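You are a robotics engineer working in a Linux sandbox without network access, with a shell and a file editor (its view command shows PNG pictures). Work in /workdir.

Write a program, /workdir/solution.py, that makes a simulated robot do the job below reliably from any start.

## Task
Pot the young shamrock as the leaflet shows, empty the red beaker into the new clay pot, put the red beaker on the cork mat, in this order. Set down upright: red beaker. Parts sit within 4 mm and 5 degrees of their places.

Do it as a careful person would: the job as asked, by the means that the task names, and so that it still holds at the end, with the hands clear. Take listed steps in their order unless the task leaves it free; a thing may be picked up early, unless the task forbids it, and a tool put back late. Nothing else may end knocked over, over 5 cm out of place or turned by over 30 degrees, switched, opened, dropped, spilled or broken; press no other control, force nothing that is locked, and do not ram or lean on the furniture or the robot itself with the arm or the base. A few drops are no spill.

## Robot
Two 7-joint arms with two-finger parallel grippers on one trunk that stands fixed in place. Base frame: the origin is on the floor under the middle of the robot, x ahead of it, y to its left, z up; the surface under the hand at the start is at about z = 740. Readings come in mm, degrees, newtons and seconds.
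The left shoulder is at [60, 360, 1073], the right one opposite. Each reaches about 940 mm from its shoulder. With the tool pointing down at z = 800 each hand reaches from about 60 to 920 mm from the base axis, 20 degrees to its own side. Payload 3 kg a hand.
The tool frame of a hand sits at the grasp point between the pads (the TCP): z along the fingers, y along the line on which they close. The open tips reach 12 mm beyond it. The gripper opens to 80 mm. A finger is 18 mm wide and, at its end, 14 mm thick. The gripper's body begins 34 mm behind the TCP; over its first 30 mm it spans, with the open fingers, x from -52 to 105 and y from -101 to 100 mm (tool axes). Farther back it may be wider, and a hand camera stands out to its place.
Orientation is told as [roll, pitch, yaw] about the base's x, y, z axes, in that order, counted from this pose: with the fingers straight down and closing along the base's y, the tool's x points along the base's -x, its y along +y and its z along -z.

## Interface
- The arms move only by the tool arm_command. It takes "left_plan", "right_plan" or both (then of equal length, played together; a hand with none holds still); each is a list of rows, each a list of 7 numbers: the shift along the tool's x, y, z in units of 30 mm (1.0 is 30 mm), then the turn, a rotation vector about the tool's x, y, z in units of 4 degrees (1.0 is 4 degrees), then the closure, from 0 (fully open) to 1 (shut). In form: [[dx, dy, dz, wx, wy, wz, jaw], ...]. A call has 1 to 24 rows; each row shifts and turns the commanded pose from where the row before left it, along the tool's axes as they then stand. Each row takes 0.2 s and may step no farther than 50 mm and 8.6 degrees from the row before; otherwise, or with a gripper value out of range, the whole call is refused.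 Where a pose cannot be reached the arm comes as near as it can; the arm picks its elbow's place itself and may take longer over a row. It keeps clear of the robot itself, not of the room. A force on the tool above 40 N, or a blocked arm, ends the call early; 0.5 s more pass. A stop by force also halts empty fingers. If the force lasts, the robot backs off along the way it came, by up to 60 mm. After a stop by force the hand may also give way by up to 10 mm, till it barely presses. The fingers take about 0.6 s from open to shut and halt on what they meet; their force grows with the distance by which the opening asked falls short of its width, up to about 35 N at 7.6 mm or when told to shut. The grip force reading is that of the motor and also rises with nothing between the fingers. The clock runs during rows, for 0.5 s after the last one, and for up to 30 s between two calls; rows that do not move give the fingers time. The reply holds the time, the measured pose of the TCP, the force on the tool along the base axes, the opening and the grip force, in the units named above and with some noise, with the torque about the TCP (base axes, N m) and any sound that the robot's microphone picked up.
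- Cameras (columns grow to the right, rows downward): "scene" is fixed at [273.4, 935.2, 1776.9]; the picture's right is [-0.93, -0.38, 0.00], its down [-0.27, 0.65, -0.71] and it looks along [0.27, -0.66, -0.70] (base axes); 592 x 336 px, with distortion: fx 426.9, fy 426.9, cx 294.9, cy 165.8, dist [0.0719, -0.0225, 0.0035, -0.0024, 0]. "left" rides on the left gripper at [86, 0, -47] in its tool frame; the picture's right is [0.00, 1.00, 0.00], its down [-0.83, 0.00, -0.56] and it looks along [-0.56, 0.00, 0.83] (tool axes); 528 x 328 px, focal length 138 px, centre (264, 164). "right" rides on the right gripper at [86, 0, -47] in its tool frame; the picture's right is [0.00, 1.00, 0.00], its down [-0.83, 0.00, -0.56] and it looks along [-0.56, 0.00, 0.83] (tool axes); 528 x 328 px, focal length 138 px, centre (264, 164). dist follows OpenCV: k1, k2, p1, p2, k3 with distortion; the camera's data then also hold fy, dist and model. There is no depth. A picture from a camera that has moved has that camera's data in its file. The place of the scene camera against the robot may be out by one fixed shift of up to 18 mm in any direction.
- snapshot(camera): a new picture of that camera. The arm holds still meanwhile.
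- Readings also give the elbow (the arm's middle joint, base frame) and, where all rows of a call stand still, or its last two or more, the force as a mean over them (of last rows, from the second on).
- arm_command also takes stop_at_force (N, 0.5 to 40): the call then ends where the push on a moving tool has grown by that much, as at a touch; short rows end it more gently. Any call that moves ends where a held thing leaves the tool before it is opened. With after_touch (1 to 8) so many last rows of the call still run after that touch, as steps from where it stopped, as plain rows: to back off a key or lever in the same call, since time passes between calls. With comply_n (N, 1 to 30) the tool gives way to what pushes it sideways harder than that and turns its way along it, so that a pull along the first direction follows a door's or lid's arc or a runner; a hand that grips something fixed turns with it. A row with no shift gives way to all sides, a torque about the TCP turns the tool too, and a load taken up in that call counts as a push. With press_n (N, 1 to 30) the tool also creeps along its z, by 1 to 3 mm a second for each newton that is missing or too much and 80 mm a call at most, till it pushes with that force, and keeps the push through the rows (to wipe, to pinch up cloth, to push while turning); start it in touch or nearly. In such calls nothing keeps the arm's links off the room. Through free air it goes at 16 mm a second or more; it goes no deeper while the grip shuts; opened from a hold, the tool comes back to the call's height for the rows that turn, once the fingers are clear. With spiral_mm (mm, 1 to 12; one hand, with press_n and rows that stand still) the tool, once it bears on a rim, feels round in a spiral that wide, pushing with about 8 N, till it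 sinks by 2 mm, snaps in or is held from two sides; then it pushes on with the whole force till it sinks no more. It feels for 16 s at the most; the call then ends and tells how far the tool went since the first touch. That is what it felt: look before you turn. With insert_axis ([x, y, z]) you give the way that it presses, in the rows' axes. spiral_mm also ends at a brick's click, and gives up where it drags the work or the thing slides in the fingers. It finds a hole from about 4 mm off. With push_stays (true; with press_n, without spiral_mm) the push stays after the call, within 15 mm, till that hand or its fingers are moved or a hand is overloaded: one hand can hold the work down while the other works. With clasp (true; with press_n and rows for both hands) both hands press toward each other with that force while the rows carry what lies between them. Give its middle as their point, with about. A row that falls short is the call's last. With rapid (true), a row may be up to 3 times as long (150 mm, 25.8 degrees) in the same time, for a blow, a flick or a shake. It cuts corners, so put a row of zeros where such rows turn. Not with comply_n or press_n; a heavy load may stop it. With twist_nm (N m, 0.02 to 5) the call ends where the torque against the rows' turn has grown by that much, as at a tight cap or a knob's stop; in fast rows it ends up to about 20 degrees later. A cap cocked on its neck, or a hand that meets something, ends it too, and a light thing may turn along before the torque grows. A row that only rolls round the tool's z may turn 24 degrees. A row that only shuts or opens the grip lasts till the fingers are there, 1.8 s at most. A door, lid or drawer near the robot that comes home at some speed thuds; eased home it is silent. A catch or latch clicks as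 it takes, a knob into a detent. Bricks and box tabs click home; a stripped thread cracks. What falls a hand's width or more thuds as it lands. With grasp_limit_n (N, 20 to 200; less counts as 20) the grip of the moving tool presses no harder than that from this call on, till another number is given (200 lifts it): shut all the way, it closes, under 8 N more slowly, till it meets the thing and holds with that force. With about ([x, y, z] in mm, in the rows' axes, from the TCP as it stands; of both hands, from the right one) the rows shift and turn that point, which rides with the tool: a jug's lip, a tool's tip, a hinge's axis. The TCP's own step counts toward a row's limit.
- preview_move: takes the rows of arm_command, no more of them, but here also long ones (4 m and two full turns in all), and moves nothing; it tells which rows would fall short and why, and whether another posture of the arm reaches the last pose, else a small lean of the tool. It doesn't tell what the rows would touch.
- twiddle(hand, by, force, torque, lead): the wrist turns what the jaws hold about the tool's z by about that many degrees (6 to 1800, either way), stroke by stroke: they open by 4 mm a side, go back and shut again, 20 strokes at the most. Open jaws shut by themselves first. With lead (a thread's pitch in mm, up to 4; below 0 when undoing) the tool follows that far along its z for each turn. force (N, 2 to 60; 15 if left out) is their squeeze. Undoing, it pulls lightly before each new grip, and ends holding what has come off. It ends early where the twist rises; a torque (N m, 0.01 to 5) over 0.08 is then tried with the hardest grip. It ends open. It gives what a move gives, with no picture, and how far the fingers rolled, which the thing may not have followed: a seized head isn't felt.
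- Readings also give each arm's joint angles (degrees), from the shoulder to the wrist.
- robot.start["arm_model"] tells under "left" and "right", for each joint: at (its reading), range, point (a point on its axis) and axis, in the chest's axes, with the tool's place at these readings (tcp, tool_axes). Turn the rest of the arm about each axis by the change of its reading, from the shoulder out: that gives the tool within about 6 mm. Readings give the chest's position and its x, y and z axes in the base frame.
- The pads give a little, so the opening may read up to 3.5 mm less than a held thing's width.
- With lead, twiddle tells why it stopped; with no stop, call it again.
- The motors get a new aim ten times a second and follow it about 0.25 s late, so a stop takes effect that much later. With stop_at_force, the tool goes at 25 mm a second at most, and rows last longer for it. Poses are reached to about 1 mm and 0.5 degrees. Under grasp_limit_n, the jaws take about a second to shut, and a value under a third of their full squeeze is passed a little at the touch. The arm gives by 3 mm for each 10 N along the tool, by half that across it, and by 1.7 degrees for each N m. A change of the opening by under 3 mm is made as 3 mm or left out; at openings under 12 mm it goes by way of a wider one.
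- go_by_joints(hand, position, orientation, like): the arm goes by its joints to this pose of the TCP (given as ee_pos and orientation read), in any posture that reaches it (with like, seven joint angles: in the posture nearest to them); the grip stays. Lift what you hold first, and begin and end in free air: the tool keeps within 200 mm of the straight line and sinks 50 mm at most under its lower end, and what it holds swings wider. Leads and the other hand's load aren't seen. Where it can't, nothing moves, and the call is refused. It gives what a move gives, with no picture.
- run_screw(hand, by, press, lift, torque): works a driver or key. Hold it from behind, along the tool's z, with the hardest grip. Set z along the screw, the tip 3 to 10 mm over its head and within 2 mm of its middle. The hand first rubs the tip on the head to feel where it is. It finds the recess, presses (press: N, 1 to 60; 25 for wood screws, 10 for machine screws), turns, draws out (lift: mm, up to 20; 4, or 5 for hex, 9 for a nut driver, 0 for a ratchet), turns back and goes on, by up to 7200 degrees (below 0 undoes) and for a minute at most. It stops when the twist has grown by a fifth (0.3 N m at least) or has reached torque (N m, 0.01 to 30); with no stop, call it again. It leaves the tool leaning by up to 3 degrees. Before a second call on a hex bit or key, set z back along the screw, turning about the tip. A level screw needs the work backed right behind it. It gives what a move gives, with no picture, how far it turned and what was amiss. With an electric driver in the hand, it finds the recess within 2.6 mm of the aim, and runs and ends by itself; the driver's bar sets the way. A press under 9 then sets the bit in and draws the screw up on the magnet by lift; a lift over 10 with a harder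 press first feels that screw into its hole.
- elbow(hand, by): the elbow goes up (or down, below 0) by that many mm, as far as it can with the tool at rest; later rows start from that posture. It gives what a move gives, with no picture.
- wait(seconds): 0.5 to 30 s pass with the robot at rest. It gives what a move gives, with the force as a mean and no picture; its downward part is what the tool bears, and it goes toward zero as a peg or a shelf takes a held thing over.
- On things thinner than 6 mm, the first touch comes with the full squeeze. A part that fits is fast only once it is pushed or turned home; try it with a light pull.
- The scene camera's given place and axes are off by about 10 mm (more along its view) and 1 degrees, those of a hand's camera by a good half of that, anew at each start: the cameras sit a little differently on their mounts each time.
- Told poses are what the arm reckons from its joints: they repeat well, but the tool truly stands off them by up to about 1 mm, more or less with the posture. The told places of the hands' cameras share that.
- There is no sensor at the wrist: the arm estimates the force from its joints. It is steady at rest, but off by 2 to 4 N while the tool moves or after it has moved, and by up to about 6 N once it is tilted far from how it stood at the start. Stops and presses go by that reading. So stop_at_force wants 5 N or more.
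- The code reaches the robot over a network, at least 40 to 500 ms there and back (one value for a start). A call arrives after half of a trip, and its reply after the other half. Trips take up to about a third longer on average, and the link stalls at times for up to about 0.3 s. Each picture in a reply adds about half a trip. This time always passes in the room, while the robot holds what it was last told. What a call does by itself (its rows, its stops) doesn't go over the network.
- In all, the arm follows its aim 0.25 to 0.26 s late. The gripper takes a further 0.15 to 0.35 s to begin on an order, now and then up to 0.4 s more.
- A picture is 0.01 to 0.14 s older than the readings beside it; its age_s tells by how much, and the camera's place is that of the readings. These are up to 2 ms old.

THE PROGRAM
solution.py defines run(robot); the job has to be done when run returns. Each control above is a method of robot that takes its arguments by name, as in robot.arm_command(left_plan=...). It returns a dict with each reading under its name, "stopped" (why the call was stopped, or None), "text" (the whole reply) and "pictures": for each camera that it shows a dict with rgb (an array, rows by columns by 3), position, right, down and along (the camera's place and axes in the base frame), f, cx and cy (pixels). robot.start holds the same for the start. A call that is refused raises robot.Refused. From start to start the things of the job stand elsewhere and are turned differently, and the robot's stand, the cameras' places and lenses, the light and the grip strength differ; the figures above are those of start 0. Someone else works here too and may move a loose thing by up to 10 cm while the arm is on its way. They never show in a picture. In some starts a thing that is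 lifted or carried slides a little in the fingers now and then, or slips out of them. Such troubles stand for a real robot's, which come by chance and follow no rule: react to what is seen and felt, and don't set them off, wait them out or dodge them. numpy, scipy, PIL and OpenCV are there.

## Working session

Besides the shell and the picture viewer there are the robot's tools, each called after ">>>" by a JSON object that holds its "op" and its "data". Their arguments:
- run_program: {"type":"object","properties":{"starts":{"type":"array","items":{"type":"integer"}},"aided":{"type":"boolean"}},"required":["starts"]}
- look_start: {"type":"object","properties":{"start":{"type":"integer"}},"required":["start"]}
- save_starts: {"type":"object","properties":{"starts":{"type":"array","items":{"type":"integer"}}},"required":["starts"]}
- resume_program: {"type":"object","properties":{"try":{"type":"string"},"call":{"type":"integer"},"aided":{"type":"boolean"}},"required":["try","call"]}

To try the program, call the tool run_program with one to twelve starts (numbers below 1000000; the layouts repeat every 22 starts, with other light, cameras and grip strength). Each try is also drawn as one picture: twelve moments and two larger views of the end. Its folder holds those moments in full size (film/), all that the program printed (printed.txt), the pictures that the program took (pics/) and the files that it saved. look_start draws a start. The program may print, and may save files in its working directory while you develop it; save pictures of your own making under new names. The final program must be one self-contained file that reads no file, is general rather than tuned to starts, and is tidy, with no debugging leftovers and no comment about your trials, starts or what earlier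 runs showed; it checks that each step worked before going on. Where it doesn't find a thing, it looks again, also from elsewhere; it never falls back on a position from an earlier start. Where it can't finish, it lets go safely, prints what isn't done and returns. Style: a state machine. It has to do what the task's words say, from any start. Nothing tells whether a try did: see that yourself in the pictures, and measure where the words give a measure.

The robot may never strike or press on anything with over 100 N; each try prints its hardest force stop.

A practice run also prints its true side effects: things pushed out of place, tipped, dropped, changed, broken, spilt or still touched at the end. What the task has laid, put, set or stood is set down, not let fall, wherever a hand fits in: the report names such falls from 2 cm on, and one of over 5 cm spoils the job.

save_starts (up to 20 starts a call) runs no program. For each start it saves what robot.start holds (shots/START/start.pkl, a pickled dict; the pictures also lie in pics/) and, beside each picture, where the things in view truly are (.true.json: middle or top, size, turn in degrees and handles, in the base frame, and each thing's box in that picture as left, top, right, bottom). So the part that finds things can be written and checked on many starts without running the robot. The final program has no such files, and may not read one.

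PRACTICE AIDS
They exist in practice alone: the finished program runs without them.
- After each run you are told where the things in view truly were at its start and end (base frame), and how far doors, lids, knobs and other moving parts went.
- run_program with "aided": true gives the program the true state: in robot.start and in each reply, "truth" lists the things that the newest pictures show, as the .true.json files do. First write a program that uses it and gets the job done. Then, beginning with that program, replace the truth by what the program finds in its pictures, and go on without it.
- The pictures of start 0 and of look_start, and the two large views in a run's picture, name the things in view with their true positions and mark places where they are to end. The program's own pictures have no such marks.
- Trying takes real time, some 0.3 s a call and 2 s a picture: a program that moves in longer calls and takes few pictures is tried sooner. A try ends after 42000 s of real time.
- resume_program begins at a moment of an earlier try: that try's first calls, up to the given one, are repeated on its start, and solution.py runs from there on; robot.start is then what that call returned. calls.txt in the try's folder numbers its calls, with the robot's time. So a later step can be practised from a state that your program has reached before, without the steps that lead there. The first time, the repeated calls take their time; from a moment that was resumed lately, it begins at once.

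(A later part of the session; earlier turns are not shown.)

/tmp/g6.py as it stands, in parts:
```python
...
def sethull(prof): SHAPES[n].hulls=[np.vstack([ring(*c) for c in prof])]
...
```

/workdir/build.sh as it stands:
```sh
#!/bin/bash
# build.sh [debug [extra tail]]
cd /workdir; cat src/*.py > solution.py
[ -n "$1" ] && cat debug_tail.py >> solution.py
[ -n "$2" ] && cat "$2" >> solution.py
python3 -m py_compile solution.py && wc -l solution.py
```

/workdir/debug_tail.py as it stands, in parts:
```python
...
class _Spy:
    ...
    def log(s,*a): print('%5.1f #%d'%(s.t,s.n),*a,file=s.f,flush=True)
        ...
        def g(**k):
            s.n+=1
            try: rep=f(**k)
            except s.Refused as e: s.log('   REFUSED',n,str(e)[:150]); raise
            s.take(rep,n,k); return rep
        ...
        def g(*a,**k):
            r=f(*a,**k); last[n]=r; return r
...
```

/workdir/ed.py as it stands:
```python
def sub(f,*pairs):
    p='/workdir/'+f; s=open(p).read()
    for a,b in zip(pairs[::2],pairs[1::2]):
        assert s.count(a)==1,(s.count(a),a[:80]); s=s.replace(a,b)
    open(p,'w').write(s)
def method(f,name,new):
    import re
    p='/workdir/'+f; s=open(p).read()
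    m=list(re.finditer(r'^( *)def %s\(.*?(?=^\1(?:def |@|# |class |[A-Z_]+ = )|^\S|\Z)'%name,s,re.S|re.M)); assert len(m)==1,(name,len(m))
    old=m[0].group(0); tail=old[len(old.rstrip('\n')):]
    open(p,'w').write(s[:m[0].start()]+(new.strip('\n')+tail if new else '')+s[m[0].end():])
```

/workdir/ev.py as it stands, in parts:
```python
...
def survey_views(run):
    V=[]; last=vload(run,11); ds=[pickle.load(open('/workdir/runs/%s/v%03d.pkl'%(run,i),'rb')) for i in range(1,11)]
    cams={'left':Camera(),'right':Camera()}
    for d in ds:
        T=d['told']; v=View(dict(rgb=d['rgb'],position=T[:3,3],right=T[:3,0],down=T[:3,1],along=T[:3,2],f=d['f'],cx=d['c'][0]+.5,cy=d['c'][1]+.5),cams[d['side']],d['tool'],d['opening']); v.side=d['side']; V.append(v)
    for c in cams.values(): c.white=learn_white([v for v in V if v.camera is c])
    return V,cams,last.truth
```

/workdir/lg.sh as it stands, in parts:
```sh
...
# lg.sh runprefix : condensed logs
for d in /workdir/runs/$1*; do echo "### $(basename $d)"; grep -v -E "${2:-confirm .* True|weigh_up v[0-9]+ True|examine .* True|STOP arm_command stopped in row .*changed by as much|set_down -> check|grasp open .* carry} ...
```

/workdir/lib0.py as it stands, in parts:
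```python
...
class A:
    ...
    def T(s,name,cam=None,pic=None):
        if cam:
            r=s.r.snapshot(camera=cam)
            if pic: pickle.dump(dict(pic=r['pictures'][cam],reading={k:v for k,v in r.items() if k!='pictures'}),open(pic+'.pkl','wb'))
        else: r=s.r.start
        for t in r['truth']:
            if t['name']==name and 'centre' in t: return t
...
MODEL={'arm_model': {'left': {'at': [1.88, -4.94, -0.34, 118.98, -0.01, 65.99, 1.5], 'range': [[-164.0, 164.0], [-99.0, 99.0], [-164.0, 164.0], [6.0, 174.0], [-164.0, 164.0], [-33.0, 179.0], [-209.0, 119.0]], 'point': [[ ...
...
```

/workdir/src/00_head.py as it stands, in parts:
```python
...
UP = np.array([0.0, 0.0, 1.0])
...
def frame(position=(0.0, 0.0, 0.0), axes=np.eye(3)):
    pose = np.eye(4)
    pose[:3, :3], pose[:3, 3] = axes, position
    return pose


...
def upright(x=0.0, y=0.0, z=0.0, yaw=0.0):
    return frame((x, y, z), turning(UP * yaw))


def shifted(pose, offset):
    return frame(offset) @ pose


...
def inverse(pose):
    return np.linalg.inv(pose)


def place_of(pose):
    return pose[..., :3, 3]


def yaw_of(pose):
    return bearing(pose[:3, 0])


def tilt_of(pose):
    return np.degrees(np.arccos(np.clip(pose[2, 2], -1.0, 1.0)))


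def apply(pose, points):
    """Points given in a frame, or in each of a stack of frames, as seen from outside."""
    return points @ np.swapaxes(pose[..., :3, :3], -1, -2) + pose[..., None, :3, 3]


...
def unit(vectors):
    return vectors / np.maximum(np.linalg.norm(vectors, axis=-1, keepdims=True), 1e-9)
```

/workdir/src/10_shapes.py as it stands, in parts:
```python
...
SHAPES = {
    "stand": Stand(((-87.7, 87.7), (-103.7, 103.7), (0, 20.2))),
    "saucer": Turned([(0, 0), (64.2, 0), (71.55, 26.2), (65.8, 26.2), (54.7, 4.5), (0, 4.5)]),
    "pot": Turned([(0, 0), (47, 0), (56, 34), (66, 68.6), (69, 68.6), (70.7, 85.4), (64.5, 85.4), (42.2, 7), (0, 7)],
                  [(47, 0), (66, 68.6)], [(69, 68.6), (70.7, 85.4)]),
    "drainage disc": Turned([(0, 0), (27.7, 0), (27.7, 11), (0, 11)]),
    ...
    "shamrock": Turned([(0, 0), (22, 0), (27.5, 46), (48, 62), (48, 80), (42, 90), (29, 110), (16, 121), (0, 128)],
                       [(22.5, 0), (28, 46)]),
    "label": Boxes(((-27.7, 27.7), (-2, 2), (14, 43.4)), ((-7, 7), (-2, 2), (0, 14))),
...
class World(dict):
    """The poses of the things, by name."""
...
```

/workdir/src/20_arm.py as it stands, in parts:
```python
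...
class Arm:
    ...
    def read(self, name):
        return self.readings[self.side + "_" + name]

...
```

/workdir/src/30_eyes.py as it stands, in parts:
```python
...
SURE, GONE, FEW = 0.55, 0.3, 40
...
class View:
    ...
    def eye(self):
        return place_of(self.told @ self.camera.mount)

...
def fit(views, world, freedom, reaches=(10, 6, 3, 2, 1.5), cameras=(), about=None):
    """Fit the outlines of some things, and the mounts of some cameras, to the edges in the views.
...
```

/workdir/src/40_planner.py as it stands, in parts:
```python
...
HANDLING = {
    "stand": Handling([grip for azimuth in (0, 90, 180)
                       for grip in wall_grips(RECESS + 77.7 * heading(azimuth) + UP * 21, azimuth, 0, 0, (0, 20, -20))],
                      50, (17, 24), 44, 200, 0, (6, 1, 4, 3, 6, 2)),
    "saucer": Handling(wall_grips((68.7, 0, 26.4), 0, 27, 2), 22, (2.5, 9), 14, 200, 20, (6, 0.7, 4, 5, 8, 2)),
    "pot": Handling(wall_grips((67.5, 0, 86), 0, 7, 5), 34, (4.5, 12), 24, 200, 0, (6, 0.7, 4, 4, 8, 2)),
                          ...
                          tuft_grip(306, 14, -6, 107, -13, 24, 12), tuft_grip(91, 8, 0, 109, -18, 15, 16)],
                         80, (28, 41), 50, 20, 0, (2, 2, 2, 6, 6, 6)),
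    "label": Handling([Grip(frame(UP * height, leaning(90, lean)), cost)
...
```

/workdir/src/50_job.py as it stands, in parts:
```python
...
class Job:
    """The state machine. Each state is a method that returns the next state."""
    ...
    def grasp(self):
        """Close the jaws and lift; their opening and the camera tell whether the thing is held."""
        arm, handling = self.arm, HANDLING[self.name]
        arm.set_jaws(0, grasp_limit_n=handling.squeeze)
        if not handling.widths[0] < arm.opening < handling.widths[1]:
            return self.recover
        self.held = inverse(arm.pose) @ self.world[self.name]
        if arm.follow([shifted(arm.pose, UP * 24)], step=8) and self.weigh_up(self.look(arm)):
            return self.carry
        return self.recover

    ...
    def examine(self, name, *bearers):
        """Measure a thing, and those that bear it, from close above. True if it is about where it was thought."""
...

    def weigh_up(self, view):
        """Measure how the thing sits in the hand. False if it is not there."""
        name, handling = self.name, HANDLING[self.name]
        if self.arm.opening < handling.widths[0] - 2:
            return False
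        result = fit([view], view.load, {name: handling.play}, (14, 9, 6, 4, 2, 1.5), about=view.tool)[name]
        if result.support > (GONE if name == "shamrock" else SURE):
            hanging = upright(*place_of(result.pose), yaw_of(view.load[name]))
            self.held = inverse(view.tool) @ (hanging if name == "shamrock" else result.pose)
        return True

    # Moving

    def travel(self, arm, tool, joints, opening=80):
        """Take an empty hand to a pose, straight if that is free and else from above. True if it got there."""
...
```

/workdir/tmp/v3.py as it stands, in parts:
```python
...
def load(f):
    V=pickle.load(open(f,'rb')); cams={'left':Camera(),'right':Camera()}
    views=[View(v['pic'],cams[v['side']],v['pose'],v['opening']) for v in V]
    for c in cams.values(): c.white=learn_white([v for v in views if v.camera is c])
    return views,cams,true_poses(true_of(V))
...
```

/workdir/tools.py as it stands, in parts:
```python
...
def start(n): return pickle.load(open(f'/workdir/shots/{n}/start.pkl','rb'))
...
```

```bash
cd /workdir && cat > /tmp/g7.py <<'EOF'
exec(open('/tmp/g6.py').read().split("if __name__=='__main__':\n    Z=")[0])
sethull([(22.4,0),(24.1,5),(26.3,18),(27.2,32),(27.2,40),(24.7,46)])
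rng=np.random.default_rng(0)
for play in [(3,3,0,3,3,0),(3,3,.5,3,3,0),(3,3,1,3,3,0),(3,3,3,3,3,0),(3,3,.5,1.5,1.5,0),(3,3,.5,6,6,0),(3,3,.5,0,0,0)]:
    E=[];T=[];S=[]
    for v in V:
        P=shifted(v.P,rng.normal(0,1,3)*(2,2,.5))
        r=fit([v],World({n:P}),{n:play},(9,6,4,2,1.5),about=P@frame((0,0,46)))[n]
        d=apply(r.pose,UP[None]*23)[0]-apply(v.P,UP[None]*23)[0]; a=unit((v.eye-place_of(v.P))*(1,1,0)); E.append([d@a,d@np.cross(UP,a),d[2]]); T.append((tilt_of(r.pose),v.tilt)); S.append(r.support)
    E=np.array(E); T=np.array(T); print(play,'mean',E.mean(0).round(1),'sd',E.std(0).round(2),'max',np.abs(E).max(0).round(1),'tilt err %.1f %.1f'%((T[:,0]-T[:,1]).mean(),(T[:,0]-T[:,1]).std()),'sup %.2f %.2f'%(min(S),np.mean(S)))
EOF
python3 /tmp/g7.py
```

```text
(3, 3, 0, 3, 3, 0) mean [0.3 0.  0.2] sd [0.59 0.5  0.39] max [1.4 1.1 1. ] tilt err -1.1 1.4 sup 0.48 0.66
(3, 3, 0.5, 3, 3, 0) mean [0.2 0.  0. ] sd [0.69 0.57 0.45] max [1.7 1.4 1. ] tilt err -1.2 1.2 sup 0.44 0.66
(3, 3, 1, 3, 3, 0) mean [ 0.   0.1 -0.2] sd [0.74 0.55 0.43] max [1.9 1.2 1. ] tilt err -1.1 1.4 sup 0.47 0.66
(3, 3, 3, 3, 3, 0) mean [-0.2  0.1  0.2] sd [0.7  0.58 1.51] max [1.9 1.8 3.6] tilt err -0.9 1.4 sup 0.40 0.64
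(3, 3, 0.5, 1.5, 1.5, 0) mean [ 0.2 -0.  -0.1] sd [0.63 0.59 0.35] max [1.4 1.6 0.8] tilt err -2.6 1.6 sup 0.46 0.65
(3, 3, 0.5, 6, 6, 0) mean [0.  0.2 0. ] sd [0.59 0.56 0.49] max [1.4 1.1 1.3] tilt err 1.1 1.8 sup 0.54 0.69
(3, 3, 0.5, 0, 0, 0) mean [ 0.1 -0.1 -0.1] sd [0.97 0.59 0.56] max [3.  1.6 1.2] tilt err -3.2 1.7 sup 0.44 0.64
```

```bash
cd /workdir && cat /tmp/x_drop.py; python3 - <<'EOF'
from ed import *
sub('src/10_shapes.py','[(22.5, 0), (28, 46)]),','[(22.4, 0), (24.1, 5), (26.3, 18), (27.2, 32), (27.2, 40), (24.7, 46)]),')
sub('src/40_planner.py','80, (28, 41), 50, 20, 0, (2, 2, 2, 6, 6, 6)),','80, (28, 41), 50, 20, 0, (3, 3, 0.5, 4, 4, 0)),')
method('src/50_job.py','weigh_up','''
    def weigh_up(self, view):
        """Measure how the thing sits in the hand. False if it is not there."""
        name, handling = self.name, HANDLING[self.name]
        if self.arm.opening < handling.widths[0] - 2:
            return False
        # The root ball swings from the foot of its stalks, and stands up again when it is set down.
        pivot = view.load[name] @ frame(UP * 46) if name == "shamrock" else view.tool
        result = fit([view], view.load, {name: handling.play}, (14, 9, 6, 4, 2, 1.5), about=pivot)[name]
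        if result.support > (GONE if name == "shamrock" else SURE):
            standing = upright(*place_of(result.pose), yaw_of(view.load[name]))
            self.held = inverse(view.tool) @ (standing if name == "shamrock" else result.pose)
        return True
''')
EOF
sed -n 108,120p runs/041_start4/calls.txt; grep -n "#11[0-9]" runs/041_start4/log.txt | cut -c1-120
```

```text
def run(robot):
    S=_Spy(robot); job=Job(S); arm=job.arms[0]; rng=np.random.default_rng(1)
    def cen(k): return np.array(S.T[k]['centre'],float)
    for k in ('coir disc','drainage disc'):
        home=cen(k); first=True
        confs=[(l,0,4.5,rel) for l in (0,10) for rel in (54,54.8,55.6,56.5,62,80)]*10
        for l,u,ov,rel in confs:
            c=cen(k); az=rng.uniform(-15,15)+(180 if u else 0)+(0 if k[0]=='c' or not u else 999)
            if az>500: continue
            h=SHAPES[k].height+1
            tool=backed(frame((c[0],c[1],740+h-ov),leaning(az,l,bool(u))),10)
            arm.closure=1-78/80
            if first: arm.follow([shifted(tool,UP*120)]); S.snapshot(camera='left'); first=False
            if not arm.follow([shifted(tool,UP*25),tool],step=12): S.log('unreach'); continue
            arm.set_jaws(0,grasp_limit_n=20); o=arm.opening
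            up=shifted(arm.pose,UP*26+np.clip(home-c,-8,8)*(1,1,0)+rng.uniform(-.5,.5,3))
            arm.follow([up],step=10); a=cen(k); P=arm.pose; tilt=S.T[k]['tilt']
            arm.set_jaws(rel); held=cen(k)[2]>755; o2=arm.opening; arm.set_jaws(max(rel,62)); arm.command([[0]*6+[arm.closure]]*2); b=cen(k)
            ax=np.column_stack([unit(P[:3,0]*(1,1,0)),P[:3,1]])
            S.log('DROP',k[:4],0,0,rel,'%.1f'%o2,int(held),*np.round((b-a)@ax,1),*np.round((a-place_of(P))@ax,1),S.T[k]['yaw'])
        arm.follow([shifted(arm.pose,UP*150)])
108 178.6 s arm_command
109 179.5 s arm_command
110 181.5 s arm_command
111 183.5 s arm_command
112 184.8 s go_by_joints
113 185.8 s arm_command
114 190.1 s arm_command
115 190.1 s snapshot
116 192.3 s arm_command
117 194.8 s go_by_joints
118 198.4 s arm_command
119 198.5 s snapshot
120 200.5 s arm_command
50:181.5 #110 set_down -> check goal z787 TRUEMISS (-1.2,-0.8) z771 tilt0 
51:190.1 #115 confirm v36 stand True s1.00/88 e(-0.5,-0.3,0.1 y0) 
52:190.1 #115 examine v36 coir disc True s1.00/97 e(-1.2,0.3,-0.0) 
53:190.1 #115 check coir disc TRUEMISS (-1.2,-0.8) z771 tilt0 todo 4  
54:190.1 #115 choose == shamrock: shamrock right grip0 cost3  (0s cpu)
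55:198.4 #119 confirm v37 shamrock True s0.72/60 e(0.2,0.3,0.0 y0) 
```

```bash
cd /workdir && cat > mkresume.py <<'EOF'
# mkresume.py run view first_todo -> prints tail that restores the job's state
import sys,pickle,glob,lib0
run,i,first=sys.argv[1],int(sys.argv[2]),sys.argv[3]; cams={}
for k in range(1,i+1):
    d=pickle.load(open('/workdir/runs/%s/v%03d.pkl'%(run,k),'rb')); cams[d['side']]=(d['mount'],d['white'])
    if k==11: g=d['world']
for k in range(i+1,200):
    if all(c[1] is not None for c in cams.values()): break
    e=pickle.load(open('/workdir/runs/%s/v%03d.pkl'%(run,k),'rb'))
    if cams[e['side']][1] is None: cams[e['side']]=(e['mount'],e['white'])
st=dict(cams={k:(m.tolist(),w.tolist()) for k,(m,w) in cams.items()},world={k:p.tolist() for k,p in d['world'].items()},g={k:p.tolist() for k,p in g.items()},side=d['side'],truth=d['truth'])
print('STATE=%r\nFIRST=%r\nMODEL=%r'%(st,first,lib0.MODEL))
print('''
_J=Job.__init__
def _init(self,robot):
    robot.start.setdefault('arm_model',MODEL); robot.start.setdefault('chest position',[0,0,1072.9]); robot.start.setdefault('chest axes',np.eye(3).tolist())
    _J(self,robot); robot.T.update(STATE['truth'])
    if 'left_ee_pos' not in self.readings: self.readings.update(robot.wait(seconds=.5))
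    for a in self.arms:
        self.cameras[a].mount,self.cameras[a].white=map(np.array,STATE['cams'][a.side])
        if a.side==STATE['side']: self.arm=a
    self.world=World({k:np.array(p) for k,p in STATE['world'].items()}); self.todo=self.todo[self.todo.index(FIRST):]
    self.ground=cv2.convexHull(np.vstack([apply(np.array(p),SHAPES[n].skin)[:,:2] for n,p in STATE['g'].items()]).astype(np.float32))
    self.survey=lambda:self.choose
Job.__init__=_init
''')
EOF
grep -n "MODEL" lib0.py | cut -c1-200; python3 mkresume.py 041_start4 36 shamrock > /tmp/r4.py && cat /tmp/r4.py - > /tmp/x_plant.py <<'EOF'
SAVE=False
def HOOK(job,S):
    rel=job.release; chk=job.check; cnt=[0]; cen=lambda:np.array(S.T['shamrock']['centre'],float); rec={}
    def release():
        if job.held is None: return rel()
        arm=job.arm; g=place_of(job.delivery.goal[0]); a=cen(); t=S.T['shamrock']['tilt']; o=arm.opening; P=arm.pose
        rel(); b=cen(); ax=np.column_stack([unit(P[:3,0]*(1,1,0)),P[:3,1],UP])
        S.log('REL o%.1f'%o,'before',np.round((a-g-UP*23)@ax,1),'t',t,'after',np.round((b-g-UP*23)@ax,1))
    job.release=release
    def check():
        job.examine('shamrock','stand'); cnt[0]+=1; job.tries['shamrock']=0
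        return job.choose if cnt[0]<14 else None
    job.check=check
EOF
./build.sh debug /tmp/x_plant.py
```

```text
96:    if 'arm_model' not in st: st=MODEL
113:MODEL={'arm_model': {'left': {'at': [1.88, -4.94, -0.34, 118.98, -0.01, 65.99, 1.5], 'range': [[-164.0, 164.0], [-99.0, 99.0], [-164.0, 164.0], [6.0, 174.0], [-164.0, 164.0], [-33.0, 179.0], [-209
131:    if 'arm_model' not in st: st=MODEL
1565 solution.py
```

>>> {"op": "resume_program", "data": {"try": "041_start4", "call": 114, "aided": true}}

```text
start 4: the program ran to its end; ended at 621 s after 303 calls; force stops 0; side effects: none; picture: runs/042_start4/film.png
truly, at the start (base frame, mm): wooden pot stand middle [677.0, 42.0, 750.0], turned -63.0 degrees; yellow name label middle [623.0, -138.0, 769.0], turned -99.0 degrees; glazed saucer middle [651.0, 270.0, 753.0], turned -168.0 degrees; new clay pot middle [854.0, 396.0, 783.0], turned 87.0 degrees; drainage disc middle [583.0, 439.0, 746.0], turned -116.0 degrees; coir disc middle [717.0, 411.0, 747.0], turned 50.0 degrees; young shamrock middle [745.0, -314.0, 763.0], turned 125.0 degrees; red beaker middle [787.0, -162.0, 810.0], turned 85.0 degrees; cork mat top [589.0, -290.0, 745.0], turned -87.0 degrees; first young leaf tuft middle [722.0, -296.0, 830.0], turned to 0.0 degrees (shut -45.0, open 60.0); second young leaf tuft middle [723.0, -330.0, 834.0], turned to 0.0 degrees (shut -45.0, open 60.0); fifth young leaf tuft middle [754.0, -288.0, 834.0], turned to 0.0 degrees (shut -45.0, open 60.0); third young leaf tuft middle [754.0, -338.0, 838.0], turned to 0.0 degrees (shut -45.0, open 60.0); fourth young leaf tuft middle [772.0, -314.0, 836.0], turned to 0.0 degrees (shut -45.0, open 60.0); little label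 block middle [623.0, -138.0, 750.0], turned -99.0 degrees; cork mat middle [589.0, -290.0, 743.0], turned -87.0 degrees
truly, at the end (base frame, mm): wooden pot stand middle [676.0, 42.0, 750.0], turned -63.0 degrees; yellow name label middle [623.0, -138.0, 769.0], turned -99.0 degrees; glazed saucer middle [689.0, 47.0, 760.0], turned 158.0 degrees; new clay pot middle [690.0, 47.0, 795.0], turned 41.0 degrees; coir disc middle [687.0, 49.0, 777.0], turned 13.0 degrees; young shamrock middle [671.0, 56.0, 807.0], turned 61.0 degrees; red beaker middle [787.0, -162.0, 810.0], turned 85.0 degrees; cork mat top [589.0, -290.0, 745.0], turned -87.0 degrees
truly, parts that move: first young leaf tuft turns from -45 (shut) to 60 (open) degrees: 0 at the start, -5.1 to 0.5 on the way, -0 at the end; second young leaf tuft turns from -45 (shut) to 60 (open) degrees: 0 at the start, -18.7 to 0 on the way, -0 at the end; fifth young leaf tuft turns from -45 (shut) to 60 (open) degrees: 0 at the start, -35.7 to 0.5 on the way, 0.1 at the end; third young leaf tuft turns from -45 (shut) to 60 (open) degrees: 0 at the start, 0 to 2.6 on the way, 0.5 at the end; fourth young leaf tuft turns from -45 (shut) to 60 (open) degrees: 0 at the start, -1.3 to 0.7 on the way, -0.1 at the end
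Stopped: cannot find the shamrock
shamrock: not done
label: not done
soil: not done
beaker: not done
```

```bash
cd /workdir && grep -v "confirm" runs/042_start4/log.txt | sed 's/^ *[0-9.]* //' | cut -c1-130 | grep -v -E "choose|set_down"
```

```text
#0 survey sauce(-0.7,-0.6,-0.9) pote(-0.4,-0.3,-0.8) beake(-1.0,-0.4,-0.1) stane(-0.7,-0.3,0.1 y0) mate(0.1,-0.6,-0.5 y0) shame(0.
#14 weigh_up v5 True o34.8 priore(3.6,0.0,-0.5 y8 t0/3) s0.73/129 e(-0.4,0.0,-0.5 y8 t4/3) 
#14 grasp open 34.8 -> carry intool [ 2.5 -3.9  0.9] 
#16 weigh_up v6 True o34.8 priore(-1.5,-1.4,-0.3 y8 t0/3) s0.60/129 e(-0.1,-1.1,-0.3 y8 t3/3) 
#22 REL o34.8 before [-1.  2.  1.] t 3 after [-1.  2.  0.]
#24 examine v7 shamrock True 0.98 e(-0.8,0.3,0.0 y1) 
#37 weigh_up v12 True o34.8 priore(2.9,1.5,0.2 y7 t0/3) s0.59/128 e(0.2,-0.5,0.1 y7 t2/3) 
#37 grasp open 34.8 -> carry intool [ 2.3 -4.   1.7] 
#39 weigh_up v13 True o34.8 priore(-0.2,-1.6,-0.6 y7 t0/3) s0.62/128 e(-0.2,-0.6,-0.7 y7 t1/3) 
#45 REL o34.8 before [-0.5  0.4  1. ] t 3 after [-0.1  2.4  0. ]
#47 examine v14 shamrock True 0.98 e(-0.2,-0.4,0.0 y1) 
#60 weigh_up v19 True o36.2 priore(1.7,-1.2,0.3 y6) s0.54/129 e(-0.4,-1.3,0.2 y6 t1/0) 
#60 grasp open 36.2 -> carry intool [1.5 0.2 0.8] 
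#62 weigh_up v20 True o36.2 priore(-0.7,-0.9,0.2 y6) s0.51/129 e(-0.6,-0.4,0.2 y6) 
#68 REL o36.2 before [-0.3  0.6  0. ] t 0 after [ 0.5 -0.5  0. ]
#70 examine v21 shamrock True 0.97 e(-0.3,0.2,0.0 y0) 
#83 weigh_up v26 True o37.3 priore(1.1,-1.8,-0.0 y3) s0.61/130 e(-0.2,-1.0,-0.1 y3 t1/0) 
#83 grasp open 37.3 -> carry intool [ 2.7  1.  -0.2] 
#85 weigh_up v27 True o37.3 priore(-0.0,-0.7,0.2 y3) s0.63/130 e(-0.4,-1.4,0.2 y3 t2/0) 
#91 REL o37.3 before [-1.9  2.7  0. ] t 0 after [-1.3  0.6  0. ]
#93 examine v28 shamrock True 0.97 e(-0.2,0.6,0.0 y0) 
#105 weigh_up v33 True o34.8 priore(2.1,2.1,-0.3 y6 t1/4) s0.60/128 e(-0.3,-0.7,-0.3 y6 t3/4) 
#105 grasp open 34.8 -> carry intool [ 1.1 -4.2  1.2] 
#107 weigh_up v34 True o34.8 priore(-0.7,-2.0,0.1 y6 t0/4) s0.54/128 e(-0.3,-0.8,0.0 y6 t1/4) 
#109 weigh_up v35 True o34.8 priore(-0.7,-0.7,0.0 y6 t0/4) s0.58/127 e(-0.2,-0.3,-0.1 y6 t1/4) 
#115 REL o34.8 before [-0.1  1.5  1. ] t 4 after [0.3 3.5 0. ]
#117 examine v36 shamrock True 0.98 e(-0.7,0.8,0.0 y0) 
#132 weigh_up v41 True o32.7 priore(-0.8,0.1,-0.8 y-2 t0/3) s0.61/126 e(0.5,-1.8,-0.6 y-2 t5/3) 
#132 grasp open 32.7 -> carry intool [-1.6  0.1 -0.2] 
#134 weigh_up v42 True o32.7 priore(0.4,-3.3,-0.4 y-2 t0/3) s0.55/126 e(0.0,-1.5,-0.4 y-2 t4/3) 
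#140 REL o32.4 before [1.  2.3 1. ] t 3 after [0.3 3.5 0. ]
#145 examine v43 shamrock True 0.97 e(-0.5,-0.1,0.0 y0) 
#157 weigh_up v48 True o34.8 priore(1.2,3.1,-0.5 y6 t0/4) s0.59/127 e(-0.0,-0.8,-0.5 y6 t3/4) 
#157 grasp open 34.8 -> carry intool [ 2.  -4.1  1.6] 
#159 weigh_up v49 True o34.8 priore(-1.1,-2.1,-0.0 y6 t0/4) s0.61/127 e(-0.5,-1.6,-0.1 y6 t1/4) 
#162    MOVED shamrock [690.0, 50.0, 809.0] [ 1.  3. -2.] yaw -5.0 tilt 0 arm_command tcp [-9.  8. 83.] -> [-9.  8. 83.]
#165 REL o34.8 before [-0.5  1.8  2. ] t 4 after [-0.5  4.1  0. ]
#167 examine v50 shamrock True 0.94 e(-1.7,-0.2,0.0 y1) 
#179 weigh_up v55 True o37.0 priore(1.8,-1.3,-0.0 y5) s0.52/130 e(-0.8,-1.0,-0.1 y5 t1/0) 
#179 grasp open 37.0 -> carry intool [2.8 0.1 0.1] 
#181 weigh_up v56 True o37.0 priore(-1.2,-0.5,-0.0 y5) s0.65/130 e(-1.0,-0.6,-0.0 y5 t2/0) 
#187 REL o37.0 before [-0.1  2.9  0. ] t 0 after [-0.6  2.   0. ]
#189 examine v57 shamrock True 0.94 e(-1.9,-0.4,0.0 y1) 
#201 weigh_up v62 True o35.4 priore(-0.1,-0.2,-0.3 y1 t0/1) s0.70/129 e(-0.5,-1.0,-0.3 y1 t3/1) 
#201 grasp open 35.4 -> carry intool [ 1.1  0.1 -0.6] 
#203 weigh_up v63 True o35.4 priore(-1.1,-1.9,-0.6 y1 t0/1) s0.63/129 e(-0.5,-0.8,-0.6 y1 t2/1) 
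#209 REL o35.4 before [-0.2  2.8  0. ] t 1 after [-0.7  1.9  0. ]
#211 examine v64 shamrock True 0.95 e(-2.0,-0.5,0.0 y1) 
#223 weigh_up v69 True o35.1 priore(2.4,0.9,-0.2 y5 t0/2) s0.62/128 e(-0.7,-1.1,-0.2 y5 t3/2) 
#223 grasp open 35.1 -> carry intool [ 1.3 -2.4  1.1] 
#225 weigh_up v70 True o34.8 priore(-1.7,-1.1,0.4 y5 t0/2) s0.53/128 e(-1.0,-0.1,0.3 y5 t0/2) 
#231 REL o34.8 before [-0.7  1.9  1. ] t 2 after [-0.3  2.8  0. ]
#233 examine v71 shamrock True 0.97 e(-1.6,-0.5,0.0 y0) 
#245 weigh_up v76 True o35.1 priore(2.0,-0.0,0.5 y8 t0/1) s0.60/128 e(-1.1,-1.0,0.4 y8 t2/1) 
#245 grasp open 35.1 -> carry intool [ 2.2 -2.4  1.9] 
#247 weigh_up v77 True o35.1 priore(-1.1,-1.4,0.5 y8 t0/2) s0.69/128 e(-0.7,-0.8,0.4 y8 t2/2) 
#253 REL o35.1 before [-0.2  2.7  0. ] t 1 after [0.2 3.6 0. ]
#255 examine v78 shamrock True 0.97 e(-1.6,-0.6,0.0 y1) 
#267 weigh_up v83 True o36.2 priore(1.2,-1.1,0.8 y7) s0.58/129 e(-1.5,-1.3,0.8 y7 t2/0) 
#267 grasp open 36.2 -> carry intool [2.4 0.4 1.1] 
#268    STOP arm_command stopped in row 3 (right hand): the held thing left the tool; the commanded pose is now the
#268 carry -> recover 
#269    STOP arm_command stopped in row 3 (right hand): the force on the tool changed by as much as was asked; the 
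#271    MOVED shamrock [677.0, 49.0, 812.0] [-2. -5.  1.] yaw 0.0 tilt 20 arm_command tcp [  4.   6. 100.] -> [  4.   6. 100.]
#273    MOVED shamrock [673.0, 43.0, 814.0] [-2. 13. -7.] yaw 9.0 tilt 0 arm_command tcp [ 8. 12. 98.] -> [ -7.  20. 140.]
#273 REL o0.0 before [ 9.6 -4.6  5. ] t 15 after [19.  -1.5  0. ]
#277 find v85 shamrock False 0.20 s0.41/56 e(-184.8,215.9,-44.0 y-60) 
#301 find v95 shamrock False 0.19 s0.25/131 e(-143.7,592.5,-44.0 y-61) 
#301 seek v95 shamrock False e(18.1,-6.4,-44.0 y-61) 
#303 END todo ['shamrock', 'label', 'soil', 'beaker'] [] sauc (1.4,-2.1) z746 tilt0 pot (1.9,-1.3) z752 tilt0 drai (-0.3,-1.2) z75
```

```bash
cd /workdir && ls runs/042_start4 runs/042_start4/film | head -40; sed -n '378,390p' runs/042_start4/calls.txt; cat runs/042_start4/printed.txt; grep -n "#26[5-9]\|#27[0-3]" runs/042_start4/log.txt | cut -c1-260
```

```text
runs/042_start4:
calls.txt
film
film.png
log.txt
pics
printed.txt
solution.py

runs/042_start4/film:
00_0s.png
01_25s.png
02_63s.png
03_84s.png
04_116s.png
05_148s.png
06_203s.png
07_258s.png
08_320s.png
09_401s.png
10_524s.png
11_621s.png
378 561.6 s arm_command
379 564.2 s arm_command
380 565.7 s arm_command
381 565.8 s snapshot
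382 567.3 s arm_command
383 568.5 s arm_command
384 569.5 s arm_command
385 570.9 s arm_command
386 572.0 s arm_command
387 574.0 s arm_command
388 575.6 s arm_command
389 575.7 s snapshot
390 577.4 s arm_command
Stopped: cannot find the shamrock
shamrock: not done
label: not done
soil: not done
beaker: not done
153:565.7 #267 weigh_up v83 True o36.2 priore(1.2,-1.1,0.8 y7) s0.58/129 e(-1.5,-1.3,0.8 y7 t2/0) 
154:565.7 #267 grasp open 36.2 -> carry intool [2.4 0.4 1.1] 
155:567.3 #268    STOP arm_command stopped in row 3 (right hand): the held thing left the tool; the commanded pose is now the
156:567.3 #268 carry -> recover 
157:568.5 #269    STOP arm_command stopped in row 3 (right hand): the force on the tool changed by as much as was asked; the 
158:570.9 #271    MOVED shamrock [677.0, 49.0, 812.0] [-2. -5.  1.] yaw 0.0 tilt 20 arm_command tcp [  4.   6. 100.] -> [  4.   6. 100.]
159:574.0 #273    MOVED shamrock [673.0, 43.0, 814.0] [-2. 13. -7.] yaw 9.0 tilt 0 arm_command tcp [ 8. 12. 98.] -> [ -7.  20. 140.]
160:574.0 #273 REL o0.0 before [ 9.6 -4.6  5. ] t 15 after [19.  -1.5  0. ]
```

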